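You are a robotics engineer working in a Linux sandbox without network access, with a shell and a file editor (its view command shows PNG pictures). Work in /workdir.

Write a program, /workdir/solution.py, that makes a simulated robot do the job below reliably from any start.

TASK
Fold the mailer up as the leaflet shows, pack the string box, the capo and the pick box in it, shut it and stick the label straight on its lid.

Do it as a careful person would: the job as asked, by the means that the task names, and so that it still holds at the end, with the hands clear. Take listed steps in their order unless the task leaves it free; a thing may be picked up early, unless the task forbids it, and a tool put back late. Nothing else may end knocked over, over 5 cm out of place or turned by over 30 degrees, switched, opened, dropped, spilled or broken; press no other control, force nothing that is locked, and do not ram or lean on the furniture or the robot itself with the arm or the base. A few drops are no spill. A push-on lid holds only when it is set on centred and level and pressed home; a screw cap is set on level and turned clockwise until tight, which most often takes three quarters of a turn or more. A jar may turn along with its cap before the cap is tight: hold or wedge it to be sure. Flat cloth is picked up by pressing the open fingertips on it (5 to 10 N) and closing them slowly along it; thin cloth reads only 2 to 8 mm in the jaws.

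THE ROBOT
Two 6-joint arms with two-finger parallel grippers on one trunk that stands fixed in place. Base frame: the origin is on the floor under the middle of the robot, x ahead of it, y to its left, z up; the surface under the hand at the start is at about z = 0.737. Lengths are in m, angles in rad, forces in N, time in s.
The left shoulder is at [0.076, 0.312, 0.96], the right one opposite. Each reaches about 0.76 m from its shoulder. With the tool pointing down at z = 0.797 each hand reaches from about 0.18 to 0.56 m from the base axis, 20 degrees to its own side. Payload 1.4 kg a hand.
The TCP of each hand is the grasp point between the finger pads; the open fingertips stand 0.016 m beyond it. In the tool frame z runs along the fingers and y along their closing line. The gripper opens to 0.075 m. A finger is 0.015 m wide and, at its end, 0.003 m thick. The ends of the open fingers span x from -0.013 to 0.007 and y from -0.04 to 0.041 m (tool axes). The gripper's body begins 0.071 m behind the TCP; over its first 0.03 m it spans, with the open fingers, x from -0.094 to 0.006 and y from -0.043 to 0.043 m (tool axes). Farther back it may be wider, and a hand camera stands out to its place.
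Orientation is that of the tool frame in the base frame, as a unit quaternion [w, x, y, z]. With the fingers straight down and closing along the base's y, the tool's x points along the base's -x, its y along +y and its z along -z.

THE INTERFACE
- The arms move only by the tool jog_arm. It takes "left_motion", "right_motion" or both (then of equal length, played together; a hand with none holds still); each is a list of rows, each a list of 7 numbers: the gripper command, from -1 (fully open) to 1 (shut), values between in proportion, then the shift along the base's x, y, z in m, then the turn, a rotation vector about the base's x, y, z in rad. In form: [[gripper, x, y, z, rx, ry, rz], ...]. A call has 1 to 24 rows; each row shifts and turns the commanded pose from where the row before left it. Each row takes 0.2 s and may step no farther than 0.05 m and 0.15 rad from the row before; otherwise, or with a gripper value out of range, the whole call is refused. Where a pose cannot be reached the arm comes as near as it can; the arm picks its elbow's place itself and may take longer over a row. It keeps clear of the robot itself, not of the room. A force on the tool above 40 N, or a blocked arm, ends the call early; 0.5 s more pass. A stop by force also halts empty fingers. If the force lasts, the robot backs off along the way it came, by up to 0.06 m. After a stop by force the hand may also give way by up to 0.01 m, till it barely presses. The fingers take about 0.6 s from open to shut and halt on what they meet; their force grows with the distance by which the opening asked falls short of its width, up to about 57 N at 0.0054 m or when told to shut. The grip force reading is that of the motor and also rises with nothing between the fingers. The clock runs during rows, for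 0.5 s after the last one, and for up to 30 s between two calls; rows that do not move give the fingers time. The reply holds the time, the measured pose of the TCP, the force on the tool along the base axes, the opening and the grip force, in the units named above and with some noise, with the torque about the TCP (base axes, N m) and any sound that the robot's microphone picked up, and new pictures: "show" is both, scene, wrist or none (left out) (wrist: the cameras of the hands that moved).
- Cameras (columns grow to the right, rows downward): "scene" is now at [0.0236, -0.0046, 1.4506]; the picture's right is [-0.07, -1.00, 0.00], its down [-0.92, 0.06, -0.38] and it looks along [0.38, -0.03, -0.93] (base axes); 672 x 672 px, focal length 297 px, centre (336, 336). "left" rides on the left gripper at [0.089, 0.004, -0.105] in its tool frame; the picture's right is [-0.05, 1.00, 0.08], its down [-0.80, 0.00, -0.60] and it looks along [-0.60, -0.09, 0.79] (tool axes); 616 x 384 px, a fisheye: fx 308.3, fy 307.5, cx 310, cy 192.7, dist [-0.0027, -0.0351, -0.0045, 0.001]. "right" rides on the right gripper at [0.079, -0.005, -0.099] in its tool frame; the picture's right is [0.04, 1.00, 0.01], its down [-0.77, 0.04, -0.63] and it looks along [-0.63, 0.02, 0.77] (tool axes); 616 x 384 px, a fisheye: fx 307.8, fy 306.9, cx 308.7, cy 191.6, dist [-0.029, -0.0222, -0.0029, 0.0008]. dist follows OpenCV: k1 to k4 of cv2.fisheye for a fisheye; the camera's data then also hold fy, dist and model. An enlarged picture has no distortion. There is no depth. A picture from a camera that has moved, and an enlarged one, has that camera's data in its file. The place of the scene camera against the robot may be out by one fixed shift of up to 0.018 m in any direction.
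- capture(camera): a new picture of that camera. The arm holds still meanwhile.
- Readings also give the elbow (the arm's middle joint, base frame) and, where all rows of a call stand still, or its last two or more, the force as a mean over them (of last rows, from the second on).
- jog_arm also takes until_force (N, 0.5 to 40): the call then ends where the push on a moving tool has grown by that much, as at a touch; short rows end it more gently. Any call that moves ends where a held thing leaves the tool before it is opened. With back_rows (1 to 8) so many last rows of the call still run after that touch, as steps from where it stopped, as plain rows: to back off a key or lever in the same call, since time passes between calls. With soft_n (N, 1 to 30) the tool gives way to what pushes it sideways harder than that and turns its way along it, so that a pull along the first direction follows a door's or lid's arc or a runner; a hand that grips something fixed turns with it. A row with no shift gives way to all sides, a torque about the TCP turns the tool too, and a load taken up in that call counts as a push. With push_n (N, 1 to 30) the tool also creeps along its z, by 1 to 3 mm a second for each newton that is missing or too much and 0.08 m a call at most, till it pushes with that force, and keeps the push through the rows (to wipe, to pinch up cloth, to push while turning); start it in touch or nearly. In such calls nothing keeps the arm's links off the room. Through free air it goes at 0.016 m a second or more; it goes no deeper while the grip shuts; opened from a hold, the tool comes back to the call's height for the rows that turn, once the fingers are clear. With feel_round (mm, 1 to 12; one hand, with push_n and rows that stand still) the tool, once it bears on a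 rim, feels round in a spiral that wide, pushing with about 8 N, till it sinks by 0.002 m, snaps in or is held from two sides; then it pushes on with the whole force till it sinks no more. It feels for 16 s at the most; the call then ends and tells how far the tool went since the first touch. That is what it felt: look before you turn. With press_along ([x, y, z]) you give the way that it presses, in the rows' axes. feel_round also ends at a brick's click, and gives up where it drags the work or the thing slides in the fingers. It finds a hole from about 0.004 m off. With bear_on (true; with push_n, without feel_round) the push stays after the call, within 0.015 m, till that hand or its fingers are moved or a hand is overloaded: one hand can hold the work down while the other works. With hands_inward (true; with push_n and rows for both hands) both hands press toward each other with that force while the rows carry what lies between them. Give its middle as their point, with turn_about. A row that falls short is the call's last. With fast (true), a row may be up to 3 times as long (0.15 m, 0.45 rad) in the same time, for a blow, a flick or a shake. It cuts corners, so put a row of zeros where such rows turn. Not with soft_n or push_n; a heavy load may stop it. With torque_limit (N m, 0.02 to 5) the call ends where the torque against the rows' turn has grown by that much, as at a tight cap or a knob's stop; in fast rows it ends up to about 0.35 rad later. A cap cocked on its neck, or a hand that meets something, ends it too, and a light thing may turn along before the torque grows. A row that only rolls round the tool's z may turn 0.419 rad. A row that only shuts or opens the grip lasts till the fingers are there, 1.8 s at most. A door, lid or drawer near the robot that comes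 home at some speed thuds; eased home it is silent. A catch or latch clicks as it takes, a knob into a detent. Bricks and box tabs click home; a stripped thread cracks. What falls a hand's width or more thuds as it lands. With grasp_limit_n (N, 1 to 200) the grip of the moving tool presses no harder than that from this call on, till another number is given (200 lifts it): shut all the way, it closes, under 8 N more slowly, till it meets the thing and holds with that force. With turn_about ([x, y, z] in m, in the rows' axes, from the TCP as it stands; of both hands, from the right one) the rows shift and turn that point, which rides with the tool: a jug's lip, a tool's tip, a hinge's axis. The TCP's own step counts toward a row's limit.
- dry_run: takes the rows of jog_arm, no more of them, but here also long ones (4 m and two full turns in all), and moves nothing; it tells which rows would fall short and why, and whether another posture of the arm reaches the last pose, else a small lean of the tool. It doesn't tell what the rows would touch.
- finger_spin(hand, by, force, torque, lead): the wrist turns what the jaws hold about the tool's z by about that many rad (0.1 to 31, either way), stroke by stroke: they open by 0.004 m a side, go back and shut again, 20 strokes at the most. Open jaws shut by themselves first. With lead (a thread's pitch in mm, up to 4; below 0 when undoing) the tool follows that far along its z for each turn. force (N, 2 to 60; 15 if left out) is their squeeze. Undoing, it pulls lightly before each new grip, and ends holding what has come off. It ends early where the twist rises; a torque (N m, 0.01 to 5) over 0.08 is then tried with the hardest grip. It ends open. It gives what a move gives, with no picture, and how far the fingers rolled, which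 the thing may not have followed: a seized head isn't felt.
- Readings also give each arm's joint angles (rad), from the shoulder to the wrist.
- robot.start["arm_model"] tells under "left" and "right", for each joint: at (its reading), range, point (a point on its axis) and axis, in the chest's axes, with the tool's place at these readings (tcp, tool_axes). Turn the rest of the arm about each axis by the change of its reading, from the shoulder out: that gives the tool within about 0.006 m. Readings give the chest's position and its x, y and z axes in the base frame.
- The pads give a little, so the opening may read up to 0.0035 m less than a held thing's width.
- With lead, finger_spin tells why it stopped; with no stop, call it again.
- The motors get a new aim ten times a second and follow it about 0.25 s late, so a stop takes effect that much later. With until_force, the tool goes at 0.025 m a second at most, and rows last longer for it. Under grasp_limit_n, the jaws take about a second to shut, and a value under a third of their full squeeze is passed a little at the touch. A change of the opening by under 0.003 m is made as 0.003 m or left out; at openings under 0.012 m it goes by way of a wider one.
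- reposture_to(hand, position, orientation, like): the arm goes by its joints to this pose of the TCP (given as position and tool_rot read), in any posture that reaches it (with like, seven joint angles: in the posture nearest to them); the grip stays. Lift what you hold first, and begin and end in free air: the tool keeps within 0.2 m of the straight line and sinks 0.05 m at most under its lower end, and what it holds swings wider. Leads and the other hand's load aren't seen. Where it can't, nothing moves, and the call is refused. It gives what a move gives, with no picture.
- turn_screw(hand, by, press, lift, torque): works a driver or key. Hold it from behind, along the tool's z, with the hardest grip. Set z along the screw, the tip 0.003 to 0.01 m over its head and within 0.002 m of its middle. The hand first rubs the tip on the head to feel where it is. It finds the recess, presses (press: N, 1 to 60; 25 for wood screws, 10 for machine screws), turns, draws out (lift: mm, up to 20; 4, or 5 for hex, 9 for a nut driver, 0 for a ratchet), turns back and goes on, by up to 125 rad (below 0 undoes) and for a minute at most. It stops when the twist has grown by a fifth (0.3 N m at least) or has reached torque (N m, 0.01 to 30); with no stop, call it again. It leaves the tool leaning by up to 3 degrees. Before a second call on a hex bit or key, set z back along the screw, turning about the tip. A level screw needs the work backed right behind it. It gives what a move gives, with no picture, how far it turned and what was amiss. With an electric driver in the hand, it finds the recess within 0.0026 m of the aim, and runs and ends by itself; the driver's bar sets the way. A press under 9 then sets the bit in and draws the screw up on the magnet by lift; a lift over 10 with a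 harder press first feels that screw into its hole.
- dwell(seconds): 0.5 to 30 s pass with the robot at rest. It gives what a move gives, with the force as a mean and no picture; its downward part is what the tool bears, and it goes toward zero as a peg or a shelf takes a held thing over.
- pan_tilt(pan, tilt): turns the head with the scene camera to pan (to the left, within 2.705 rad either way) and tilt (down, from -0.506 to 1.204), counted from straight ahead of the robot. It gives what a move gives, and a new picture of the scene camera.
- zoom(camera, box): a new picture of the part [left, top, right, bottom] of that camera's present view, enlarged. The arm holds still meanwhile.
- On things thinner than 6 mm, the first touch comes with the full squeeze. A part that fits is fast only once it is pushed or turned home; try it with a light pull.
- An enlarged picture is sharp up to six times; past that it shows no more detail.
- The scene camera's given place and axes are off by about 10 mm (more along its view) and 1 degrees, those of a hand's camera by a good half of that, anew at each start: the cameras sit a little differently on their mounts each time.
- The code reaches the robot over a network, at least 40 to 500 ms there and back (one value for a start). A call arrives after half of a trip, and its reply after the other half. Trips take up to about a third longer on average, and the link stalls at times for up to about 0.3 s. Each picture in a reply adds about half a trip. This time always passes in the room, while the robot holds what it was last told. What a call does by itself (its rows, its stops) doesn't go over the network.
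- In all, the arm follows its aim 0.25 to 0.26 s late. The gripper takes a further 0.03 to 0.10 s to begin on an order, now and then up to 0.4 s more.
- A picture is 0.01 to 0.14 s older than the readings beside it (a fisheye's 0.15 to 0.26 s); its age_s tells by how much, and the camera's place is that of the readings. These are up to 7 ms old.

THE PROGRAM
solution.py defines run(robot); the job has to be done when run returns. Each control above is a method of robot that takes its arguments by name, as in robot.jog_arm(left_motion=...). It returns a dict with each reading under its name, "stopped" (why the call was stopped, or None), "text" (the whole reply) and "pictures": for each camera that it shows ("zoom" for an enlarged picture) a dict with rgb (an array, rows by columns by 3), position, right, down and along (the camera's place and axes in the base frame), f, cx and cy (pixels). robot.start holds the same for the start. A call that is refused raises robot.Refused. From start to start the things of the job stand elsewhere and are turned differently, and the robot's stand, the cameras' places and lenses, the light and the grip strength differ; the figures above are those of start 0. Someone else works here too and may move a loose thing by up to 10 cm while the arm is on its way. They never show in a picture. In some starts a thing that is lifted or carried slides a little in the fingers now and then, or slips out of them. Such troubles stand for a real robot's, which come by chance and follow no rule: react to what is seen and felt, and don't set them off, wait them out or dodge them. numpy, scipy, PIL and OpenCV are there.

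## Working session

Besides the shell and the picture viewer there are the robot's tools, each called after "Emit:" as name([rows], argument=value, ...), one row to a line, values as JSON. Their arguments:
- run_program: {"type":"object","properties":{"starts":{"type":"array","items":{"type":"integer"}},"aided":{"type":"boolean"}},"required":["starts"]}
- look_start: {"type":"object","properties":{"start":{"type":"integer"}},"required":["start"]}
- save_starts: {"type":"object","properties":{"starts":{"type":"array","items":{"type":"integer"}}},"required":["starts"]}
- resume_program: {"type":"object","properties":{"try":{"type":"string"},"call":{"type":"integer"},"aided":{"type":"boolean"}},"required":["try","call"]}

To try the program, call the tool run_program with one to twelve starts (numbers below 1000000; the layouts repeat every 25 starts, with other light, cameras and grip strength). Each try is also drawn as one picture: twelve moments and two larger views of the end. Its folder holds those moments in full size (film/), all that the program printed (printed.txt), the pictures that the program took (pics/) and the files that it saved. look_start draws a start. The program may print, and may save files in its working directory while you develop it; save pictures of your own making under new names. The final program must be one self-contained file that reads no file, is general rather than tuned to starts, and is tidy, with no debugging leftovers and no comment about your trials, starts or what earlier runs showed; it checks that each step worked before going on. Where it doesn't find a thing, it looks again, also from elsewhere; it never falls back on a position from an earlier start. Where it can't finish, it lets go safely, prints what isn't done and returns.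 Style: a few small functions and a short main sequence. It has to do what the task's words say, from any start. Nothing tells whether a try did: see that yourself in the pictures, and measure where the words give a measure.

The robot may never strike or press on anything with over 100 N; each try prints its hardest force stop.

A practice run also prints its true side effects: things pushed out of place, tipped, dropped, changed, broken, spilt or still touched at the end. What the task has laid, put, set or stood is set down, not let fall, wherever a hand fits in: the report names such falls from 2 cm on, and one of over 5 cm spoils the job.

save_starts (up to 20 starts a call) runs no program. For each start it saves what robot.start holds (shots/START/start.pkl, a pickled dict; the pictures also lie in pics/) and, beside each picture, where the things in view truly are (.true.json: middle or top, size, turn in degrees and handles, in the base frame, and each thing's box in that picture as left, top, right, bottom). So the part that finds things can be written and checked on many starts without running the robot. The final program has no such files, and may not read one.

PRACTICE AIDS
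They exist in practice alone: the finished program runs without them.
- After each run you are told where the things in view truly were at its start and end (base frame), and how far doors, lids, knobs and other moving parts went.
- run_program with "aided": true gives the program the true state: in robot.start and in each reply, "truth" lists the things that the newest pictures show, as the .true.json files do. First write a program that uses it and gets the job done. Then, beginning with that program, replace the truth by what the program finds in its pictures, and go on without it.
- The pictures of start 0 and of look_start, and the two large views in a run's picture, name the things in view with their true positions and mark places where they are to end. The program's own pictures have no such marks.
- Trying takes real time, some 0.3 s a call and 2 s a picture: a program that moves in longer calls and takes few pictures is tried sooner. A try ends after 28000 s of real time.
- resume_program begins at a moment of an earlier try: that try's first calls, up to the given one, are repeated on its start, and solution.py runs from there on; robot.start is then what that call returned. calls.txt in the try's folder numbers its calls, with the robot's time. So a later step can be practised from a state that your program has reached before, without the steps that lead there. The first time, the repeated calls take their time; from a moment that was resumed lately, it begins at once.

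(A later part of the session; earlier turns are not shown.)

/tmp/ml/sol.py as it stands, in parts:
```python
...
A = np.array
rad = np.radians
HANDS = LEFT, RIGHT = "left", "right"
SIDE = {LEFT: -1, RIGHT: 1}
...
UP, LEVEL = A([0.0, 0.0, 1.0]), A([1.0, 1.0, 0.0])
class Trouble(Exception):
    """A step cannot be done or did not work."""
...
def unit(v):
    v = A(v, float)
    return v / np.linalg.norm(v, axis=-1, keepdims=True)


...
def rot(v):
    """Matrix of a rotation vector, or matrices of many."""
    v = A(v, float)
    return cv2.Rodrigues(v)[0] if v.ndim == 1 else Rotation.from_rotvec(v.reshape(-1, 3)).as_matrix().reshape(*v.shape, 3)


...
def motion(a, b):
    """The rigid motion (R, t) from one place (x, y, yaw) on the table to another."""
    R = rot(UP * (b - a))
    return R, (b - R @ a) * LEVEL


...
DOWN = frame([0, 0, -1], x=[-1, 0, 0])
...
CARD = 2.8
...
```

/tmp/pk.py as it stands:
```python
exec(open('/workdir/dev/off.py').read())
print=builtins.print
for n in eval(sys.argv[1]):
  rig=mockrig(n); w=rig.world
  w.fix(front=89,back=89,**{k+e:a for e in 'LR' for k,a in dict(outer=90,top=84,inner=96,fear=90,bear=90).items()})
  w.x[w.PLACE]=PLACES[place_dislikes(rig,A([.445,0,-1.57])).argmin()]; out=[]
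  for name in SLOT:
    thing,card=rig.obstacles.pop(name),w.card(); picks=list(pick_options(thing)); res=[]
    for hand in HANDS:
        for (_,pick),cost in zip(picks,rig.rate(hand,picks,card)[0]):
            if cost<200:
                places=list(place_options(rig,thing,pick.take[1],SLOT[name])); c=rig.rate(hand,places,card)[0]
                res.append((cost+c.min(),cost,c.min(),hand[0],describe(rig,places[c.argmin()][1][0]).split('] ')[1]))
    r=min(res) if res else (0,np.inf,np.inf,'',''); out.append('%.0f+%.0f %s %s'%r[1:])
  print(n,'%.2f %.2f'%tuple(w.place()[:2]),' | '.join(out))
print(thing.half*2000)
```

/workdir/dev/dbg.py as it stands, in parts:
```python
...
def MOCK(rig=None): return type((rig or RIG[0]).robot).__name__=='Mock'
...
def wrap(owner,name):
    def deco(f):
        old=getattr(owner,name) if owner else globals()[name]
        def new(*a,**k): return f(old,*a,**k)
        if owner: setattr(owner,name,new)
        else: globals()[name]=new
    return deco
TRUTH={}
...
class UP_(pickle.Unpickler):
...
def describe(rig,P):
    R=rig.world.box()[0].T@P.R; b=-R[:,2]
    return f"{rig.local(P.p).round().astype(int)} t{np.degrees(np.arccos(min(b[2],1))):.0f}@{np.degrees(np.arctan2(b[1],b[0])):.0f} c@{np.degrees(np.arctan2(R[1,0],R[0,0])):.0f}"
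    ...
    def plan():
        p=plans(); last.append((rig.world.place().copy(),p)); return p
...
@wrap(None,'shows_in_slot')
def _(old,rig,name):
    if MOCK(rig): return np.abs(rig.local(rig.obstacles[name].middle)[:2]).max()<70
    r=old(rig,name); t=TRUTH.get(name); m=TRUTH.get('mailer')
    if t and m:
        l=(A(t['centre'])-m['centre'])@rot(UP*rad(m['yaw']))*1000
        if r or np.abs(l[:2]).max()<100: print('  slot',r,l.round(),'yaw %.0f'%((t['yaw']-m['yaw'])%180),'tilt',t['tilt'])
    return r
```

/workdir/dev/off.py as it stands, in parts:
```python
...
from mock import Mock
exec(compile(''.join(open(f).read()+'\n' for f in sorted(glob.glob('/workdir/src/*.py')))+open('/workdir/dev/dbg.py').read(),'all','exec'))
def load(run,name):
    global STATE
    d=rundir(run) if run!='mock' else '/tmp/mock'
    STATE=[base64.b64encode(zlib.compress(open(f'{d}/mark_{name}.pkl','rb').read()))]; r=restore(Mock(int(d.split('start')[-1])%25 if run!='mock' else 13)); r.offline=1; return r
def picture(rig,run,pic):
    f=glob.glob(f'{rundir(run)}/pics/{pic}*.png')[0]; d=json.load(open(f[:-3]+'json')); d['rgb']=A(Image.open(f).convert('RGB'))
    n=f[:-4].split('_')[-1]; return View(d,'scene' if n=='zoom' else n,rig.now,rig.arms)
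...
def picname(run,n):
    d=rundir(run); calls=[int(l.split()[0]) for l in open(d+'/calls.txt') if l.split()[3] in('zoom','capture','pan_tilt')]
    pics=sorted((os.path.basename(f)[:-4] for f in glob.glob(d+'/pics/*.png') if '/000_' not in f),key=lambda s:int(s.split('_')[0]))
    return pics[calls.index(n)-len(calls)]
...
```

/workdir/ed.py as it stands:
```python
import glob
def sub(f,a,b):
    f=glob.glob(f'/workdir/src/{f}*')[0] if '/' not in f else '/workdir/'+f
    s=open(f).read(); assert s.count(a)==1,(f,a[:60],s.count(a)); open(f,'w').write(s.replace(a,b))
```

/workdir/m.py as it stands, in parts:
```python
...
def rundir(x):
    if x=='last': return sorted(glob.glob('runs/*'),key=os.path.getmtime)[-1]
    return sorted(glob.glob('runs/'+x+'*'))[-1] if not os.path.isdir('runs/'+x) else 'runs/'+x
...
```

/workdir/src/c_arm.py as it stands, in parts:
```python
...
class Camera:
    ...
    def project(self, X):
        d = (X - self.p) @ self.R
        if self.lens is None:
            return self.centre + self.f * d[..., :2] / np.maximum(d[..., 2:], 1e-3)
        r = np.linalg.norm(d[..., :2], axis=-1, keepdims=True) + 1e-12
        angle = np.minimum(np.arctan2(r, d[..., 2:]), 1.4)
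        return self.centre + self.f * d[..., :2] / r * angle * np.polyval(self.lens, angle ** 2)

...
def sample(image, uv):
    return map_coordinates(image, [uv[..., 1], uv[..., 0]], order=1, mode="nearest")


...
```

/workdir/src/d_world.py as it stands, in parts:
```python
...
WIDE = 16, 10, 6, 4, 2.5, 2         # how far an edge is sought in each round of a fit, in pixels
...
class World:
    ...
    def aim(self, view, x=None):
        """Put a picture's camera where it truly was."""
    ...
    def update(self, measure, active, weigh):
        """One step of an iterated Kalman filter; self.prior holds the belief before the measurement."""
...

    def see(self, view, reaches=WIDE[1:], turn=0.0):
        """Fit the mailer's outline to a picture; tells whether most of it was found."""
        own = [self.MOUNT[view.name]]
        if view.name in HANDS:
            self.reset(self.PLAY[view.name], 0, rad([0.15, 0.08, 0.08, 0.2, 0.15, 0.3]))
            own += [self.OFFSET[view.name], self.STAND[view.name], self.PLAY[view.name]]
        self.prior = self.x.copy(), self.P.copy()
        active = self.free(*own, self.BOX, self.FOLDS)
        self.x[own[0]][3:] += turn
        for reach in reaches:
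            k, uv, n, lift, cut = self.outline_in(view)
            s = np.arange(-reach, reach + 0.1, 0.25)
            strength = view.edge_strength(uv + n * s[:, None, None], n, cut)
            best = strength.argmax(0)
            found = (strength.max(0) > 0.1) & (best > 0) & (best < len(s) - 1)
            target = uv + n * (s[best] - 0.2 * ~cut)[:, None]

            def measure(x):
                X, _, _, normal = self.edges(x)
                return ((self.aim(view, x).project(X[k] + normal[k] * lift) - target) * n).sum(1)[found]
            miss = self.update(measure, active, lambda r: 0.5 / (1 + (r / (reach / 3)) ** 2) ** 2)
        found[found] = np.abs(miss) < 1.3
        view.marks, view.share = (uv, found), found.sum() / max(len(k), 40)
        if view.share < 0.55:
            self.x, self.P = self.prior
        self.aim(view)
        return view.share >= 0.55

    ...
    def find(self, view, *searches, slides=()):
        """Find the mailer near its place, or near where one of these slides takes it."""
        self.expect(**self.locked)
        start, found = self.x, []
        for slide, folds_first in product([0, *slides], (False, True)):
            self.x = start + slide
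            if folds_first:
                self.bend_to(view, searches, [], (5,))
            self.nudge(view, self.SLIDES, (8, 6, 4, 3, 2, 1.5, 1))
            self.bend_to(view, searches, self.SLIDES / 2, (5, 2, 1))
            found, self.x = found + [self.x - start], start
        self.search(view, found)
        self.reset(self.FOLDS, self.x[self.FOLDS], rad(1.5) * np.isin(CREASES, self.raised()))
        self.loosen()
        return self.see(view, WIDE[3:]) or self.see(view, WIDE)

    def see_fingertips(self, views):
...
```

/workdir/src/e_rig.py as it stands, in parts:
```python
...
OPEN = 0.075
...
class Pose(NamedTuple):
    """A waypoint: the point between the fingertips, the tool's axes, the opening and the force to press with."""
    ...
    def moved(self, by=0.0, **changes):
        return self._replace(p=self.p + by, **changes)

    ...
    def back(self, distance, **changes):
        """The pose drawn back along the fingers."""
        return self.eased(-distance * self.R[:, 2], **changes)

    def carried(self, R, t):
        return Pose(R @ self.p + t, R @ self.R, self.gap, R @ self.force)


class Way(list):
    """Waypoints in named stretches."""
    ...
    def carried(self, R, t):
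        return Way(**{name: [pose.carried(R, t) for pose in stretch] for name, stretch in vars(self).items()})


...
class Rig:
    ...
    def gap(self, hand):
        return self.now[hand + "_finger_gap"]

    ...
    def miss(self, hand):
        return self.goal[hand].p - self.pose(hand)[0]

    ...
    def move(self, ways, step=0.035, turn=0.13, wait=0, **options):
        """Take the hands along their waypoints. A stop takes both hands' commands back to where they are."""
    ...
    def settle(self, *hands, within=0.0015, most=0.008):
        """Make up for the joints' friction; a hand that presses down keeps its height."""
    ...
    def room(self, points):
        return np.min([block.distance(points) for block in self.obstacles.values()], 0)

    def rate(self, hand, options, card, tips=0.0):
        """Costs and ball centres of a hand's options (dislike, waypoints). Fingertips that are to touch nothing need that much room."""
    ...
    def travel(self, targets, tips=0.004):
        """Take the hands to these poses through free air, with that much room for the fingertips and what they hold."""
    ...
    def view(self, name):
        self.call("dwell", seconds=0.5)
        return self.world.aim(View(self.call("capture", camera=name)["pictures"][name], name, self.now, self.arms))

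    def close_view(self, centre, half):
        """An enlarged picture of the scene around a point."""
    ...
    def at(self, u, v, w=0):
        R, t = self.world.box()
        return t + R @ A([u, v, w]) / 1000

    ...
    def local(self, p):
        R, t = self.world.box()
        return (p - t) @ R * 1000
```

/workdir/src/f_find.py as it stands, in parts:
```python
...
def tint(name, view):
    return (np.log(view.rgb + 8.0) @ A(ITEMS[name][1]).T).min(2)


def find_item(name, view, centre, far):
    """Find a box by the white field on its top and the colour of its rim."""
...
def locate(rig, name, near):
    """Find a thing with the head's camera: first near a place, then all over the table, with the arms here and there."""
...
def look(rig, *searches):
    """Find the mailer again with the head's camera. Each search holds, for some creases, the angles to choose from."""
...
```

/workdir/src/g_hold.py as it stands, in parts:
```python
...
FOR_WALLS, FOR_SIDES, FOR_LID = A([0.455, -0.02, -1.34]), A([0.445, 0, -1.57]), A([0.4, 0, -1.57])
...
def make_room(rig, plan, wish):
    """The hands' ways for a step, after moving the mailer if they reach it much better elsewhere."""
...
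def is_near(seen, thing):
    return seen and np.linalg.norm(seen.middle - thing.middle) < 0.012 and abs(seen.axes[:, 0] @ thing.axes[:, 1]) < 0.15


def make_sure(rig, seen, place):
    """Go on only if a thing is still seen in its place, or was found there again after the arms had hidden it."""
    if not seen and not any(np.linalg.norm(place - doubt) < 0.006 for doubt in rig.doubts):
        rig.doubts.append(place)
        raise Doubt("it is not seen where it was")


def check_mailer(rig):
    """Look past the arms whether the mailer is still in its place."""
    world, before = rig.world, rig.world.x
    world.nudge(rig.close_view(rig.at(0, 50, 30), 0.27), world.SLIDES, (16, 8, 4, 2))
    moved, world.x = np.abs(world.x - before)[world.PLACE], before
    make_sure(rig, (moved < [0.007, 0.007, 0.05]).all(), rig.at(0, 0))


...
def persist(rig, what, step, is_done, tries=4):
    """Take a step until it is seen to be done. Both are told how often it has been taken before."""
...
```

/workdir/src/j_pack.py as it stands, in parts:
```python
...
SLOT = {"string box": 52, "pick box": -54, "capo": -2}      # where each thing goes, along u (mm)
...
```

```bash
cd /workdir && cat > /tmp/p.py <<'EOF'
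from ed import sub
sub('d_','''    def see(self, view, reaches=WIDE[1:], turn=0.0):
        """Fit the mailer's outline to a picture; tells whether most of it was found."""''','''    def see(self, view, reaches=WIDE[1:], turn=0.0, least=0.55):
        """Fit the mailer's outline to a picture; tells whether the least share of it was found."""''')
sub('d_','if view.share < 0.55:','if view.share < least:')
sub('d_','return view.share >= 0.55','return view.share >= least')
sub('d_','or self.see(view, WIDE)\n','or self.see(view, WIDE, least=0.65)\n')
EOF
PYTHONPATH=. python3 /tmp/p.py; sed -n 1,14p dev/sum.py; cat > /tmp/t.py <<'EOF'
exec(open('/workdir/dev/off.py').read())
print=builtins.print
def log(d):
    out=[]
    with open(rundir(d)+'/log.pkl','rb') as f:
        while True:
            try: out.append(pickle.load(f))
            except EOFError: return out
for s in (0,1,3,5,7,12,13,20):
    run=f'118_start{s}'; rig=load(run,0); w=rig.world; res={}
    for r in log(run):
        if not any('shows_in_slot' in b for b in r['by']): continue
        w.x=r['x']; rig.now.update(r['now']); v=w.aim(picture(rig,run,picname(run,r['n']))); t=r['now']['truth']; T={x['name']:x for x in (t['things'] if isinstance(t,dict) else t)}
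        for name in SLOT:
            slot = A([rig.at(SLOT[name] + u, vv, 22) for u, vv in product(range(-24, 25, 2), repeat=2)])
            low, high = np.percentile(sample(tint(name, v), v.project(slot)), (7, 93))
            inside=name in T and np.abs(rig.local(A(T[name]['centre']))[:2]).max()<90
            res.setdefault((name[:4],bool(inside)),[]).append((high,high-low))
    print(s,*[f"{k[0]}{'+' if k[1] else '-'} {np.min(v,0).round(2).tolist() if k[1] else np.max(v,0).round(2).tolist()}" for k,v in sorted(res.items())])
EOF
python3 /tmp/t.py
```

```text
"""per start: troubles, retries, costly plans, bad looks"""
import sys,glob,re,pickle,collections
def log(d):
    out=[]
    with open(d+'/log.pkl','rb') as f:
        while 1:
            try: out.append(pickle.load(f))
            except EOFError: return out
def ang(r,name):
    t=r['now'].get('truth') or []; t=t['things'] if isinstance(t,dict) else t
    return next((x['now'] for x in t if x['name']=='mailer '+name),None)
if __name__=='__main__':
  for d in sorted((d for a in sys.argv[1:] for d in glob.glob(f'runs/{a}_start*')+glob.glob(f'runs/{a}')),key=lambda s:int(s.split('start')[-1])):
    ev=[]; steps=collections.Counter(); moves=0; end=''
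0
1 capo- [-0.52, 0.21] pick- [-0.24, 0.06] stri- [0.31, 0.06]
3 capo- [-0.52, 0.17] capo+ [0.49, 1.18] pick- [-0.15, 0.03] pick+ [0.53, 0.74] stri- [0.22, 0.04] stri+ [0.64, 0.56]
5 capo- [-0.48, 0.32] capo+ [0.48, 1.06] pick- [-0.23, 0.13] pick+ [0.44, 0.78] stri- [0.35, 0.12] stri+ [0.56, 0.55]
7 capo- [-0.58, 0.11] pick- [-0.29, 0.03] pick+ [0.15, 0.48] stri- [0.35, 0.04] stri+ [0.58, 0.45]
12 capo- [-0.66, 0.24] pick- [-0.28, 0.07] pick+ [0.26, 0.62] stri- [0.36, 0.06] stri+ [0.87, 0.72]
13 capo- [-0.59, 0.18] capo+ [0.4, 1.21] pick- [-0.27, 0.06] pick+ [0.41, 0.75] stri- [0.36, 0.1] stri+ [0.48, 0.48]
20 capo- [-0.56, 0.16] capo+ [0.56, 1.25] pick- [-0.3, 0.03] pick+ [0.53, 0.86] stri- [0.36, 0.05] stri+ [0.74, 0.64]
```

```bash
cd /workdir && sed -n '1,/^class Camera/p' src/c_arm.py; cat src/h_walls.py
```

```text
# ---------------------------------------------------------------- arms and cameras

JOINTS = [0, 1, 3, 4, 5, 6]
TIP = A([-0.002, 0.0, 0.016])          # between the fingertips, from the TCP in tool axes
STIFFNESS = A([70, 70, 70, 11, 11, 11])    # of the joints, N m per rad
SAG = rad([0, 0.05, 0.08, 0.55, 0.5, 0])   # how far the joints give, per N m
# Balls that cover a hand: x, y, z from the fingertips and radius (mm). The first two are the fingertips.
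FINGER_BALLS = [(x, s * y, z, r) for x, y, z, r in (
    (0, 1, -4, 4), (1, 3, -17, 5), (-13, 3, -18, 5), (-1, 6, -34, 8), (-17, 6, -34, 7), (-31, 6, -36, 7),
    (-5, 10, -57, 12), (-28, 10, -57, 12), (-51, 10, -59, 12)) for s in (1, -1)]
HAND_BALLS = A(FINGER_BALLS + [(x, y, -94, 22) for x in (-11, -42, -73) for y in (-27, 27)] + [
    (-42, 0, -135, 34), (-42, 0, -180, 34), (91, 0, -130, 26), (40, 0, -138, 10)]) / 1000
BALL_SPREAD = np.sign(HAND_BALLS[:, 1]) * np.r_[np.full(len(FINGER_BALLS), 0.5), np.full(10, 0.22)]
RADII = np.r_[HAND_BALLS[:, 3], np.full(9, 0.038), 0.045, 0.045]
LEEWAY = np.minimum(RADII + 0.003, 0.022)      # the room that each ball should have


class Arm:
    """Kinematics of one arm, for one pose or many. Its poses are those of the point between the fingertips."""

    UPRIGHT = A([0, 0, 0, 0, np.pi / 2, 0])

    def __init__(self, start, hand):
        m, chest = start["arm_model"][hand], A(start["chest position"])
        self.at, self.range = A(m["at"])[JOINTS], A(m["range"])[JOINTS]
        self.points, self.axes = A(m["point"])[JOINTS] + chest, unit(A(m["axis"])[JOINTS])
        self.R = Rotation.from_matrix(A(m["tool_axes"]).T).as_matrix()
        self.p = A(m["tcp"]) + chest + self.R @ TIP
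        self.p, self.R, self.points, self.axes = self.forward(self.UPRIGHT)
        self.at = self.UPRIGHT
        self.points[4, 0] -= 0.026      # to the middle of that joint's motor
        self.straight = -np.diff(np.arctan2(*np.diff(self.points[1:4, ::2].T)))[0]      # the elbow of the stretched arm
        self.range[2, 0] = self.straight + 0.2

    def forward(self, q):
        """Tip, tool axes, and a point and the axis of every joint."""
        turns = rot(self.axes * (q - self.at)[..., None])
        R, t, points, axes = np.eye(3) + 0 * turns[..., 0, :, :], np.zeros(3), [], []
        for j, (c, a) in enumerate(zip(self.points, self.axes)):
            points.append(R @ c + t)
            axes.append(R @ a)
            R = R @ turns[..., j, :, :]
            t = points[-1] - R @ c
        return R @ self.p + t, R @ self.R, np.stack(points, -2), np.stack(axes, -2)

    def inverse(self, p, R):
        """Joint angles for a pose, whether or not the joints can turn that far."""
        base, shoulder, elbow, pitch = self.points[:4]
        centre = A([*self.points[5, :2], self.points[4, 2]])
        x, y, z = np.moveaxis(p - R @ (self.p - centre) - base, -1, 0)
        swing = np.arctan2(y, x)
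        M = rot(-swing[..., None] * UP) @ R
        dip = np.arctan2(M[..., 0, 2], M[..., 2, 2]) % (2 * np.pi)
        upper, fore, wrist, foot = (complex(d[2], d[0]) for d in (elbow - shoulder, pitch - elbow, centre - pitch, shoulder - base))
        span = z + 1j * np.hypot(x, y) - foot - wrist * np.exp(1j * dip)
        cosine = (np.abs(span) ** 2 - abs(upper) ** 2 - abs(fore) ** 2) / (2 * abs(upper * fore))
        bend = self.straight + np.arccos(np.clip(cosine, -1, 1)) - 3 * np.clip(cosine - 1, 0, 0.3)
        lift = np.angle(span / (upper + fore * np.exp(1j * bend)))
        turns = [swing, lift, bend, dip - lift - bend, -np.arcsin(np.clip(M[..., 1, 2], -1, 1)), np.arctan2(M[..., 1, 0], M[..., 1, 1])]
        return self.UPRIGHT + np.stack(turns, -1) * np.sign(self.axes.sum(1))

    def slack(self, q):
        """How far the joints are from the ends of their ranges."""
        return np.minimum(q - self.range[:, 0], self.range[:, 1] - q).min(-1)

    def balls(self, q, gap):
        """Centres of the balls that cover the hand and the arm."""
        p, R, points, _ = self.forward(q)
        hand = HAND_BALLS[:, :3] + np.multiply.outer(gap, BALL_SPREAD)[..., None] * [0, 1, 0]
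        links = [np.linspace(points[..., j, :], points[..., j + 1, :], n, axis=-2)[..., 1:, :] for j, n in ((1, 5), (2, 7))]
        return np.concatenate([p[..., None, :] + hand @ np.swapaxes(R, -1, -2), *links, points[..., 4:5, :]], -2)

    def give(self, q, force):
        """How much farther the joints must be sent for the fingertips to press with this force."""
        p, _, points, axes = self.forward(q)
        return (np.cross(axes, p[..., None, :] - points) * force[..., None, :]).sum(-1) / STIFFNESS

    def sag(self, q):
        """How far the arm's own weight bends each joint."""
        p, R, points, axes = self.forward(q)
        centres = np.r_[(points[1:5] + points[2:6]) / 2, [p + R @ [-0.04, 0, -0.115]]]
        weights = np.outer([1.47, 0.98, 0.46, 0.4, 0.75], -9.81 * UP)
        return SAG * [axes[j] @ np.cross(centres - points[j], weights)[max(j - 1, 0):].sum(0) for j in range(6)]


def distance_apart(way, others):
    """The least distance between one arm's balls along a way and the other arm's along each of several ways.
    Ways of equal length are gone together, otherwise the shorter one first."""
    use, m, n = np.r_[0, 1, 12, 13, 16:len(RADII)], len(way), others.shape[1]
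    steps = np.arange(m if m == n else m + n - 1)
    a = way[..., use, :].astype(np.float32)[np.clip(steps - (n - 1) * (n < m), 0, m - 1)]
    b = others[..., use, :].astype(np.float32)[:, np.clip(steps - (m - 1) * (m < n), 0, n - 1)]
    square = (b ** 2).sum(-1)[..., None] + (a ** 2).sum(-1)[..., None, :] - b @ (2 * a.swapaxes(-1, -2))
    radii = np.r_[RADII[use][:-1], 0.03].astype(np.float32)       # the wrists' motors may come nearer than the rest
    return (np.sqrt(np.abs(square)) - np.add.outer(radii, radii)).min((1, 2, 3, 4))


class Camera:
# ---------------------------------------------------------------- front and back walls

FORE = {"front": -1, "back": 1}
FINGER_EDGES = np.concatenate([np.linspace(b[k], b[k + 4], 12) for b in hand_blocks(0)[:2] for k in range(12)])


def prise_way(hinge, radius, angle, lean, camera, grip):
    """One finger's pad presses on a flat panel's cut edge and takes it up by friction."""
    R = hinge.tool(84, lean, camera)
    finger = R[:, 1] * np.sign(R[:, 1] @ hinge.flat) * 0.025 - UP * 0.006 * abs(np.sin(rad(lean)))

    def pose(r, a, height, inward=0.0, lift=0.0):
        return Pose(hinge.at(radius + r, a) + UP * (height - CARD / 2) / 1000 - finger, R, 0.05,
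                    lift * hinge.along(a + 90) - inward * hinge.along(a))
    return [pose(7, 0, 22), pose(4, 0, 4), pose(4, 0, -4), pose(4, 0, -2, 0, -3.5), pose(-1, 0, -2, grip, -3.5), pose(-1, 0, 7, grip, 1)] + [
        pose(-1, angle * s, 0, grip, 1) for s in (0.3, 0.5, 0.75, 1)]


def prise(rig, hand, way):
    """Take a flat panel up by its edge; a finger that slips over the edge shoots inward and tries again."""
    inward = unit(way[4].force * LEVEL)
    for _ in range(4):
        rig.move({hand: way[:2]}, step=0.012)
        rig.settle(hand, within=0.0012)
        rig.push(hand, way[2:4], step=0.004)
        rig.push(hand, way[4:5], step=0.004, wait=2)
        before = (rig.pose(hand)[0] - way[5].p) @ inward
        rig.push(hand, way[5:6], step=0.004)
        if (rig.pose(hand)[0] - way[5].p) @ inward < min(0.009, before + 0.004):
            rig.push(hand, way[6:], step=0.01, wait=7)
            rig.trim[hand] *= 0
            return
        rig.push(hand, [way[0].moved(inward * 0.02)], step=0.012)
    raise Trouble("a flap does not come up from the table")


def pinch(rig, hand, way, step=0.012):
    rig.move({hand: way}, step=step, wait=4, grasp_limit_n=200)
    if rig.gap(hand) < 0.001:
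        raise Trouble("the fingers close on nothing")


def sweeping(hinge, radius, angle, R, depth, out, force=0.0):
    """The pose in which shut fingers push a panel round its crease, reaching behind it by depth past the edge that faces out."""
    hull = FINGER_EDGES @ R.T * 1000
    behind = hull[hull @ out < depth] @ hinge.along(angle + 90)
    return Pose(hinge.at(radius, angle, -behind.max()), R, 0.0, force * hinge.along(angle + 90))


def side_leans(rig, hand, tilts, ways):
    """Tool axes for a hand that leans toward its own side of the mailer, or by these ways round from there toward the front."""
    s = SIDE[hand]
    return A([leaning(rig.way(s * np.cos(way), -np.sin(way)), tilt, -s * roll) for tilt, way, roll in product(tilts, rad(ways), range(-80, 121, 20))])


def best_chains(leans, stages):
    """The cheapest ways to lean through the stages of a push, given each lean's cost at each, with little turning in between."""
    turning = 8 * (3 - np.einsum("aij,bij->ab", leans, leans))
    total, chains = np.zeros(len(leans)), np.zeros((len(leans), 0), int)
    for costs in stages:
        chains = np.c_[chains[(total + turning).argmin(1)], :len(leans)]
        total = (total + turning).min(1) + np.minimum(costs, 1000)
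    return chains[total.argsort()[:25]]


def tip_options(rig, wall):
    """Ways to prise a left ear up, take it by its faces, tip its wall up with it and press it flat again."""
    name, f = wall[0] + "earL", FORE[wall]
    hinge, edge, ear = crease(rig, wall, 0), crease(rig, name, 82 * f), crease(rig, name, 87 * f)
    for slant, lean, camera, lift in product((-8, 0, 8), (-24, -12, 0, 12, 24), (1, -1), (44, 54)):
        R, up = ear.tool(56, lean, camera), prise_way(edge, 57.2, 56, slant, camera, 3.5)
        under = [ear.pushing(r, 0, R, 0.07).moved(UP * h) for r, h in ((70, 0.03), (63, 0.004), (45, 0.004))]
        grip = Pose(ear.at(25, 56), R)
        top = hinge.turned(grip, lift)
        down = [Pose(rig.at(-u, f * v, w), up[0].R) for u, v, w in ((128, 58, 70), (132, 64, 30), (138, 69, 4))]
        lying = rig.world.angle(name) < 12
        yield (slant / 5) ** 2 + abs(lean) / 20 + (54 - lift) / 5, Way(
            prise=up * lying, off=[up[-1].eased(rig.way(-1, 0, 1) * 0.015)] * lying + under[:1], pinch=under[1:] + [grip],
            lift=[hinge.turned(grip, lift / 2), top], leave=[top.back(0.045, gap=0.04), down[0]], flatten=down[1:] + [down[2].moved(force=-2 * UP)])


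def tip_wall(rig, wall):
    world, ear = rig.world, wall[0] + "earL"
    spots = [(abs(u - 10) / 30 + (50 - v) / 20, u, FORE[wall] * v) for u in (-10, 20, 50, 80) for v in (30, 48)]
    way = set_to(rig, FOR_WALLS, LEFT, lambda: ((tip_options(rig, wall), world.card([ear, wall, "outerL"])),
                                                (pin_options(rig, spots, 12), world.card(**{wall: 54}))))
    if way.prise:
        prise(rig, LEFT, way.prise)
    rig.push(LEFT, way.off, step=0.015)
    pinch(rig, LEFT, way.pinch, 0.01)
    rig.move({LEFT: way.lift}, step=0.008, turn=0.08, wait=14)
    rig.move({LEFT: [way.lift[-1].moved(gap=0.04)]}, wait=1)
    rig.move({LEFT: way.leave}, step=0.025)
    rig.move({LEFT: way.flatten}, step=0.012, wait=5)
    rig.move({LEFT: way.flatten[::-1]}, step=0.015)
    world.expect(**{wall: 18, ear: 9})


def front_options(rig):
    """Ways to push the front wall up and over with one open finger."""
    angles = np.linspace(rig.world.angle("front"), 163, 11)
    for u, lean, camera, first in product((26, 45), (-30, -15, 0, 15, 30), (1, -1), (62, 72)):
        wall = crease(rig, "front", -u)
        push = [wall.pushing(55, a, wall.tool(np.interp(a, (20, 110), (first, 90)), lean, camera), 0.035, 12, 4.5 * (a > angles[0])) for a in angles]
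        near = [push[0].moved(rig.way(0, -1) * 0.012 + UP * h) for h in (0.045, 0)]
        yield (lean / 25) ** 2 + (first - 62 + u - 26) / 10, Way(near=near, push=push)


def fold_front(rig):
    world = rig.world
    spots = [(abs(u - 10) / 30 + abs(v - 10) / 20, u, v) for u in (-10, 15, 40) for v in (10, 25)]
    way = set_to(rig, FOR_WALLS, LEFT, lambda: ((front_options(rig), world.card(["front", "fearL", "fearR"])),
                                                (pin_options(rig, spots, 18), world.card(front=145))))
    rig.move({LEFT: way.near}, step=0.015)
    rig.track(LEFT, way.push)
    rig.call("dwell", seconds=4)
    rig.trim[LEFT] *= 0
    upright = min(way.push, key=lambda pose: abs(rig.local(pose.p)[1] + 48))
    back = [pose.eased() for pose in way.push[::-1] if rig.local(pose.p)[1] >= rig.local(upright.p)[1]]
    rig.push(LEFT, back + [upright.eased(UP * 0.04)], step=0.015)
    world.expect(front=85)


def lid_raise_options(rig):
    """Ways to take the lid, and the back wall with it, up by a finger behind its wing."""
    start, table = rig.world.angle("back"), rig.at(0, 0, 3)[2]
    for near, far, tilt, first in product((-0.6, -0.35, -0.1), (-0.1, 0.1), (60, 70), (54, 64)):
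        push = []
        for angle in (start - 3, *np.linspace(start + 10, 106, 6)):
            toward, lean, u, radius, force = (np.interp(angle, (start, 45, 70, 100), values) for values in (
                (near, near / 2, far, far), (first, 80, 75, tilt), (113, 110, 103, 96), (130, 130, 125, 120), (0, 2, 2, 2)))
            pose = sweeping(crease(rig, "back", -u), radius, angle, tilted(rig, (-1, toward), lean, (0, -1)), 133 - u, rig.way(-1, 0), force)
            push.append(pose.moved(UP * max(0, table - pose.p[2])))
        yield (64 - first) / 5 - 2 * near - 4 * far, Way(
            near=[push[0].moved(rig.way(-1, 0, 0.8) * 0.06), push[0].moved(rig.way(-1, 0, 0.2) * 0.03), push[0]], push=push[1:],
            leave=[push[-2].eased(), push[-4].eased(), push[-4].eased(rig.way(-1, 0) * 0.055)])


def raise_lid(rig):
    world = rig.world
    spots = [((u / 35) ** 2 + abs(v - 10) / 20, u, v) for u in (20, 55, 85, 130) for v in (10, -15)]
    way = set_to(rig, FOR_WALLS, LEFT, lambda: ((lid_raise_options(rig), world.card(["back", "lid", "tuck", "wingL", "bearL"])),
                                                (pin_options(rig, spots, 20), world.card(back=106))))
    rig.move({LEFT: way.near}, step=0.015)
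    rig.move({LEFT: way.push}, step=0.015, wait=18)
    rig.move({LEFT: way.leave}, step=0.025)
    world.expect(back=55)


def lid_over_options(rig):
    """Ways to lay the standing lid over the floor, by a finger that slides from behind its tuck flap down to the wall, and to let it up again."""
    start, out, leans = rig.world.angle("back"), rig.way(-1, 0), side_leans(rig, LEFT, range(10, 81, 10), range(-45, 46, 15))
    stages = [(start - 5, 190, 56), ((start + 80) / 2, 190, 56), (90, 185, 56), (103, 170, 56), (113, 145, 56), (121, 115, 54), (127, 85, 50),
              (132, 62, 45), (141, 60, 45), (150, 60, 45), (160, 60, 45), (125, 62, 50), (112, 105, 56), (98, 150, 56), (78, 185, 56)]
    poses = [[sweeping(wall, radius, angle, R, 27, out, 1.5 * angle / radius * (k > 0)) for R in leans]
             for k, (angle, radius, u) in enumerate(stages) for wall in [crease(rig, "back", -u)]]
    costs = A([rig.rate(LEFT, [(0, [pose]) for pose in stage], rig.world.card(stages=1, back=angle, lid=3))[0] for stage, (angle, _, _) in zip(poses, stages)])
    for chain in best_chains(leans, costs):
        way = [stage[k] for stage, k in zip(poses, chain)]
        yield costs[range(len(chain)), chain].mean(), Way(
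            near=[way[0].moved(out * 0.05), way[0]], push=way[1:3], press=way[3:11],
            leave=[pose.eased() for pose in way[9:7:-1] + way[11:]] + [way[-1].eased(out * 0.05)])


def lay_lid_over(rig):
    world = rig.world
    spots = [(abs(u - 186) / 15 + abs(v) / 20, u, v) for u in (175, 186, 200) for v in (0, -25)]
    way = set_to(rig, FOR_WALLS, LEFT, lambda: ((lid_over_options(rig), world.card(["back", "lid", "tuck", "wingL", "wingR", "bearL", "bearR"])),
                                                (pin_options(rig, spots, 24), world.card(back=156))))
    rig.move({LEFT: way.near}, step=0.015)
    rig.move({LEFT: way.push}, step=0.02)
    rig.track(LEFT, way.press)
    rig.call("dwell", seconds=4)
    rig.trim[LEFT] *= 0
    rig.push(LEFT, way.leave, step=0.02)
    world.expect(back=88)


def raise_wall(rig, wall, least):
    """Card springs back, so a wall is folded nearly flat over the floor to stay upright."""
    def step(_):
        if rig.world.angle(wall) < 10:
            tip_wall(rig, wall)
        elif wall == "front":
            fold_front(rig)
        elif rig.world.angle(wall) < 40:
            raise_lid(rig)
        else:
            lay_lid_over(rig)

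    def stands(tries):
        look(rig, {wall: np.arange(0, 106, 1.5)}, {wall[0] + "earL": range(0, 50, 4)})
        return rig.world.angle(wall) > least - 1.5 * tries
    if rig.world.angle(wall) < least:
        persist(rig, f"raising the {wall} wall", step, stands, 8)
```

```bash
cd /workdir && cat > src/j_pack.py <<'EOF'
# ---------------------------------------------------------------- packing

SLOT = {"string box": 52, "capo": -2, "pick box": -54}      # where each thing goes, along u (mm)


def pick_options(thing):
    """Ways to take a thing by its sides; off its middle or with a narrow opening they need less room."""
    middle, axes, half = thing
    for quarter, lean, side, along, spare in product(range(4), (-30, -15, 0, 15, 25, 35), (0, -7, 7, -14, 14), (0, -0.45, 0.45), (26, 12)):
        width, base = 2 * half[1 - quarter % 2], axes @ rot(UP * quarter * np.pi / 2)
        grip = Pose(middle + base @ [along * half[quarter % 2], 0, 0.007 - half[2]], rot(base[:, 0] * rad(side)) @ base @ rot([0, -rad(lean), 0]) @ DOWN)
        ready = grip.moved(gap=min(width + spare / 1000, OPEN))
        if width < 0.063:
            yield (lean / 25) ** 2 + (side / 5) ** 2 + 3 * (quarter % 2) + 15 * abs(along) + (26 - spare) / 3, Way(
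                near=[ready.moved(UP * h) for h in (0.075, 0.022)], take=[ready, grip], lift=[grip.moved(UP * h) for h in (0.025, 0.085)])


def place_options(rig, thing, grip, u):
    """Ways to set a thing that is held in this grip down in the mailer, its length from front to back."""
    across, level = np.arctan2(*(rig.way(0, 1) @ thing.axes)[1::-1]), unit(grip.R[:, 1] * LEVEL)
    width, upright = 2 * thing.half @ np.abs(level @ thing.axes), rot(np.cross(grip.R[:, 1], level)) @ grip.R
    for v, turn in product((4, -4, -12), (rot(UP * across), rot(UP * (across + np.pi)))):
        place = Pose(rig.at(u, v, CARD + 7 + abs(u) / 25) + turn @ (grip.p - thing.middle) * LEVEL, rot(rig.way(0, -1) * u / 440) @ turn @ upright)
        if v - thing.half[0] * 1000 > -48:
            yield (4 - v) / 10, Way(near=[place.moved(UP * h) for h in (0.08, 0.026)], lower=[place],
                                    leave=[place.moved(UP * h, gap=width + 0.007) for h in (0, 0.07)])


def packing_plans(rig, name):
    """Costs, hands and ways to take a thing so that it can be set down in the mailer, where that is now or after a move."""
    things, card, plans = rig.obstacles, rig.world.card(), []
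    rig.obstacles, picks = {k: things[k] for k in things if k not in (name, "tray")}, list(pick_options(things[name]))
    for hand in HANDS:
        costs, (R, t) = rig.rate(hand, picks, card)[0], motion(rig.world.place(), FOR_SIDES - [0, 0.08 * SIDE[hand], 0])
        for k in np.argsort(costs)[:min(150, np.isfinite(costs).sum())]:
            places = list(place_options(rig, things[name], picks[k][1].take[1], SLOT[name]))
            elsewhere = rig.rate(hand, [(dislike + 15, way.carried(R, t)) for dislike, way in places], card @ R.T + t)[0].min()
            plans.append((costs[k] + min(rig.rate(hand, places, card)[0].min(), elsewhere, 200), hand, picks[k][1]))
    rig.obstacles = things
    return plans


def check_grip(rig, hand):
    if rig.gap(hand) < 0.015:
        raise Trouble("the fingers are empty")


def pick_up(rig, name, hand, way):
    """Take a thing, if the hand's camera sees it where it was; gives the way that the hand took."""
    thing = rig.obstacles[name]
    rig.travel({hand: way[0]})
    seen = find_item(name, rig.view(hand), thing.middle * LEVEL + rig.at(0, 0) * UP, 0.08)
    make_sure(rig, is_near(seen, thing), thing.middle)
    way = way.carried(np.eye(3), ((seen or thing).middle - thing.middle) * LEVEL)
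    rig.move({hand: way.near})
    rig.settle(hand)
    rig.move({hand: way.take[:1]}, step=0.012)
    if rig.miss(hand)[2] < -0.008:
        raise Trouble("a finger comes down on something")
    rig.move({hand: way.take[1:]}, wait=6, grasp_limit_n=10)
    rig.move({hand: way.lift}, step=0.02)
    check_grip(rig, hand)
    return way


def put_one_in(rig):
    """Pack the next thing, or a later one if that is much easier to take."""
    plans = [(cost + 6 * k, name, hand, way) for k, name in enumerate(SLOT) if name in rig.obstacles for cost, hand, way in packing_plans(rig, name)]
    if not plans:
        raise Trouble("no hand reaches what is left")
    _, name, hand, pick = min(plans, key=lambda plan: plan[0])
    thing = rig.obstacles[name]
    place = make_room(rig, lambda: {hand: (list(place_options(rig, thing, pick.take[1], SLOT[name])), rig.world.card())}, FOR_SIDES)[hand]
    pick = pick_up(rig, name, hand, pick)
    try:
        rig.travel({hand: place[0]}, thing.half[0])
        check_mailer(rig)
    except Trouble:
        rig.travel({hand: pick[-1]}, thing.half[0])
        rig.move({hand: pick[::-1]}, step=0.012)
        raise
    rig.move({hand: place.near}, step=0.02)
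    rig.settle(hand)
    check_grip(rig, hand)
    rig.move({hand: place.lower}, step=0.01)
    rig.move({hand: place.leave}, step=0.015)
    rig.obstacles[name] = thing._replace(middle=place.lower[0].p)


def shows_in_slot(rig, name, view):
    """Whether a thing's colour stands out at its place in the mailer."""
    slot = A([rig.at(SLOT[name] + u, v, 22) for u, v in product(range(-24, 25, 2), repeat=2)])
    low, high = np.percentile(sample(tint(name, view), view.project(slot)), (7, 93))
    return high > max(0.03, low + 0.28)


def pack(rig):
    things = rig.obstacles

    def all_are_in(_):
        look(rig)
        view = rig.close_view(rig.at(0, 0), 0.15)
        for name in [name for name in SLOT if name in things]:
            if shows_in_slot(rig, name, view):
                del things[name]
            else:
                things[name] = locate(rig, name, things[name].middle)
        return not things.keys() & SLOT
    all_are_in(0)
    persist(rig, "packing", lambda _: put_one_in(rig), all_are_in, 10)
EOF
cat > /tmp/p.py <<'EOF'
from ed import sub
sub('m_','''    for name in SLOT:
        yield f"packing the {name}", partial(pack, name=name)
''','''    yield "packing the string box, the capo and the pick box", pack
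''')
sub('dev/dbg.py','''def _(old,rig,name):
    if MOCK(rig): return np.abs(rig.local''','''def _(old,rig,name,view):
    if MOCK(rig): return np.abs(rig.local''')
sub('dev/dbg.py',"r=old(rig,name); t=TRUTH.get(name); m=","r=old(rig,name,view); t=TRUTH.get(name); m=")
EOF
PYTHONPATH=. python3 /tmp/p.py; cat >> dev/dbg.py <<'EOF'
@wrap(None,'pick_up')
def _(old,rig,name,hand,way):
    t=rig.obstacles[name]; print('  pick',name,hand[0],'off %.0f gap %.0f'%(np.linalg.norm((way.take[0].p-t.middle)[:2])*1000,way.take[0].gap*1000),describe(rig,way.take[0])); return old(rig,name,hand,way)
EOF
./tr 118_start1 | tail -22 | cut -c1-170; ls runs/118_start1/mark_5* runs/118_start1/mark_6*; python3 - <<'EOF'
import sys; sys.path.insert(0,'/workdir/dev')
from sum import log
import numpy as np
for s in (1,3,5,7,12,13,20):
    L=log(f'/workdir/runs/118_start{s}'); o=[]
    for a,b in zip(L,L[1:]):
        if 'put_in' in a['by'][-1] and 'put_in' in b['by'][-1]:
            for h in('left','right'):
                if a['goal'][h][2]>.04 and b['goal'][h][2]==0: o.append(np.round((a['goal'][h][0]-a['pose'][h][0])*1000,1).tolist())
    print(s,o)
EOF
```

```text
519 look (0.458 -0.010 -103) bearR=88~114 fearR=88~114 innerR=47~94 outerR=52~56 topR=70~20
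519 - right side wall 2
541 ! ['heard: click, click']
544 done F26/26 innerL=90 innerR=97 outerR=90 topL=90 topR=82
548 look (0.459 -0.012 -103) bearR=90~99 fearR=90~97 tuck=0~7
551 - packing the string box 0
559 packing the string box: it is not in the fingers
561 done F9/2 
566 - packing the string box 1
566 packing the string box: no hand reaches it
568 done F2/3 
573 - packing the string box 2
573 packing the string box: no hand reaches it
575 done F1/1 
580 - packing the string box 3
580 packing the string box: no hand reaches it
582 done F2/1 
587 - packing the string box 4
587 packing the string box: no hand reaches it
589 done F1/2 
594 ERROR FAILED packing the string box: Trouble('packing the string box does not work') [('pack', 1898), ('persist', 1461)]
594 END FAILED packing the string box: Trouble('packing the string box does not work') t=1107 real 1952 cpu 195
runs/118_start1/mark_519.pkl
runs/118_start1/mark_548.pkl
runs/118_start1/mark_551.pkl
runs/118_start1/mark_566.pkl
runs/118_start1/mark_573.pkl
runs/118_start1/mark_580.pkl
runs/118_start1/mark_587.pkl
runs/118_start1/mark_594.pkl
1 [[-4.9, -3.4, -16.0]]
3 [[0.0, 0.7, -0.7], [0.6, -0.4, -0.8], [-0.4, 1.0, 0.7]]
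5 [[-1.1, 0.6, -1.4], [-0.1, -0.5, -1.0], [-2.6, -0.9, -4.2]]
7 [[0.8, 1.5, -1.0], [-0.7, 0.1, 0.1]]
12 [[0.3, 0.5, -2.7], [-2.8, -1.1, -6.3]]
13 [[0.1, 0.5, 0.4], [-0.6, -0.6, -1.5], [-0.3, 1.5, 0.1]]
20 [[-0.1, 0.8, -0.3], [-0.6, 1.7, -0.8], [-0.9, -0.1, -1.4]]ls: cannot access 'runs/118_start1/mark_6*': No such file or directory
```

```bash
cd /workdir && sed -i 's/rig.miss(hand)\[2\] < -0.008/rig.miss(hand)[2] < -0.01/' src/j_pack.py && echo "def run(robot): drive(robot,first='packing the string box, the capo and the pick box',last='packing')" > dev/pk.py && for a in "118_start1 566" ; do ./mo pk $a | cut -c1-200; done; for s in 3 7 12; do m=$(./tr 118_start$s | grep -m1 "packing the string box 0" | cut -d' ' -f1); ./mo pk 118_start$s $m | cut -c1-200; done
```

```text
resume 118_start1 call 566
568 - packing 0 t=1
568   plan 2 0s l[ 52 -16  92] t26@-104 c@-87
568   pick string box l off 20 gap 71 [-472 -101   11] t25@-156 c@-156
582 - packing 1 t=24
582   plan 0 0s l[-2  4 90] t35@-90 c@-90
582   pick capo l off 0 gap 65 [-452  -31   11] t35@24 c@24
596 - packing 2 t=47
596   plan 3 0s l[-54   4  92] t36@-80 c@-95
596   pick pick box l off 0 gap 65 [-475   61   11] t35@-82 c@-82
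610 END ok t=68 real 5 cpu 6
mock calls 44 t 67.9
resume 118_start3 call 551
552 - packing 0 t=0
552   plan 2 0s l[52 -4 92] t26@-104 c@-87
552   pick string box l off 0 gap 66 [-520 -192   11] t25@22 c@22
568 - packing 1 t=25
568   plan 0 0s l[-2  4 90] t35@-90 c@-90
568   pick capo l off 0 gap 67 [-560 -109   11] t35@25 c@25
582 - packing 2 t=48
582   plan 1 0s l[-54 -12  92] t26@-75 c@-93
582   pick pick box l off 0 gap 62 [-598  -18   11] t25@-79 c@-79
597 END ok t=72 real 6 cpu 7
mock calls 46 t 72.10000000000001
resume 118_start7 call 624
625 - packing 0 t=0
625   plan 1 0s l[52 -4 92] t26@-104 c@-87
625   pick string box l off 0 gap 65 [-286   -7   11] t25@4 c@4
639 - packing 1 t=20
639   plan 0 0s l[-2  4 90] t35@-90 c@-90
639   pick capo l off 0 gap 63 [-295   73   11] t35@-172 c@-172
653 - packing 2 t=42
653   plan 1 0s l[-54 -12  92] t26@-75 c@-93
653   pick pick box l off 0 gap 61 [-276  153   11] t25@-21 c@-21
667 END ok t=64 real 6 cpu 7
mock calls 43 t 64.0
resume 118_start12 call 433
434 - packing 0 t=0
434   plan 2 0s l[52 -4 92] t26@-104 c@-87
434   pick string box l off 0 gap 65 [-321 -154   11] t25@4 c@4
448 - packing 1 t=20
448   plan 0 0s l[-2  4 90] t35@-90 c@-90
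448   pick capo l off 0 gap 67 [-332  -63   11] t35@7 c@7
462 - packing 2 t=40
462   plan 2 0s l[-54 -12  92] t26@-75 c@-93
462   pick pick box l off 0 gap 61 [-355   21   11] t25@-19 c@-19
476 END ok t=59 real 6 cpu 7
mock calls 43 t 59.40000000000001
```

```bash
cd /workdir && ./tr 118_start0 | sed -n '/left side wall 0/,$p' | head -42 | cut -c1-150; echo; ./tr 118_start16 | sed -n '/left side wall 0/,$p' | head -24 | cut -c1-150; cat dev/lg.py
```

```text
355 - left side wall 0
370 prised innerL=14 outerL=7 topL=58
373 peak bearL=102 fearL=102 innerL=12 outerL=-0 topL=157
377 peak bearL=95 fearL=91 innerL=-5 outerL=71 topL=35
378 done F10/22 innerL=-1 topL=63
383 - left side wall 1
406 left side wall: the inner wall does not go in over the ears
407 done F19/23 err [1 4 0] bearL=108 innerL=9 outerL=53 topL=74
411 - left side wall 2
444 left side wall: the inner wall does not go in over the ears
445 done F24/23 err [-1 5 1] bearL=104
449 - left side wall 3
470 ! stopped in row 18 (left hand): the held thing left the tool; the commanded pose is now the []
473 ! ['heard: click, click']
475 ! stopped in row 3 (right hand)
475 left side wall: an arm was stopped on its way
476 done F27/25 err [-2 3 1] back=88 bearL=90 fearL=90 front=88 innerL=96 outerL=90 topL=83
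482 - left side wall 4
482 plan 44 7s l[-195 -8 25] t10@-127 c@-89 | r[58 -4 21] t30@-97 c@-131
512 left side wall: a flap does not come up from the table
513 done F7/24 
517 - left side wall 5
517 plan 44 7s l[-195 -8 25] t10@-127 c@-89 | r[58 -4 21] t30@-66 c@-32
549 left side wall: a flap does not come up from the table
550 done F7/23 err [-4 -1 2] 
554 - left side wall 6
554 plan 37 7s l[-195 -8 25] t10@-127 c@-89 | r[58 -4 21] t15@-65 c@25
588 left side wall: a flap does not come up from the table
589 done F7/23 err [-2 1 2] 
594 ERROR FAILED left side wall: Trouble('folding the left side wall does not work') [('fold_side', 1802), ('persist', 1461)]
594 END FAILED left side wall: Trouble('folding the left side wall does not work') t=1106 real 1770 cpu 158

320 - left side wall 0
334 prised innerL=13 outerL=8 topL=65
337 peak bearL=102 fearL=103 innerL=11 outerL=-0 topL=157
341 peak bearL=90 fearL=89 innerL=-6 outerL=66 topL=42
342 done F9/22 innerL=-1 outerL=34 topL=67
346 look (0.451 0.063 -93) topL=67~59
346 - left side wall 1
363 ! stopped in row 4 (right hand)
363 left side wall: an arm was stopped on its way
364 done F3/22 err [1 3 0] back=86 innerL=107 outerL=90 topL=70
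370 look (0.451 0.062 -93) fearL=90~80 topL=70~41
370 - left side wall 2
381 peak fearR=88
383 l at [-155 -7 28] e [ 0 -1 -2] F [0 0 1] trim [0 0 0] gap 0.0
385 nopinch (0.451 0.063 -93) 
385 left side wall: the fingers close on nothing
386 done F2/22 
390 look (0.452 0.062 -93) fearL=90~80 topL=70~41
390 - left side wall 3
401 peak 
403 l at [-154 -8 27] e [ 0 0 -1] F [0 0 0] trim [0 0 0] gap 0.0
405 nopinch (0.451 0.063 -93) 
405 left side wall: the fingers close on nothing
406 done F2/22 
# lg.py RUN a b hands(l/r/lr) [crease ...]: per call readings
exec(open('/workdir/dev/off.py').read())
d=rundir(sys.argv[1]); a,b=int(sys.argv[2]),int(sys.argv[3]); hs=[h for h in HANDS if h[0] in sys.argv[4]]; f=open(d+'/log.pkl','rb'); last=None
I=lambda v:'%d %d %d'%tuple(np.round(v))
while 1:
    try: r=pickle.load(f)
    except EOFError: break
    if not a<=r['n']<=b: continue
    x=r['x'][World.BOX]; R=rot(UP*x[5]); t=x[:3]; now=r['now']; s=''
    if r['control'] in('jog_arm',):
        for h in hs:
            p=r['pose'][h][0]; g=r['goal'][h]
            s+=f" {h[0]}[{I((p-t)@R*1000)}] e[{I((g[0]-p)@R*1000)}] F[{I(A(now[h+'_wrist_force'])@R)}] g{now[h+'_finger_gap']*1000:.0f}"
    T=now.get('truth') or []; T=T['things'] if isinstance(T,dict) else T
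    an={SHORT[k['name'][7:]]:k['now'] for k in T if k['name'].startswith('mailer') and 'now' in k}; m=[k for k in T if k['name']=='mailer']
    s2=' '.join(f'{k}={an[k]:.0f}' for k in sys.argv[5:] if k in an)
    if m: s2+=' box[%s %.0f t%.0f]'%(I((A(m[0]['centre'])-t)@R*1000),(m[0]['yaw']-np.degrees(x[5])+180)%360-180,m[0]['tilt'])
    if s2==last: s2=''
    elif s2: last=s2
    if s or s2: builtins.print(r['n'],r['by'][-1].split(':')[0][:10] if s else '  ',s,s2,(now.get('stopped') or '')[:50])
```

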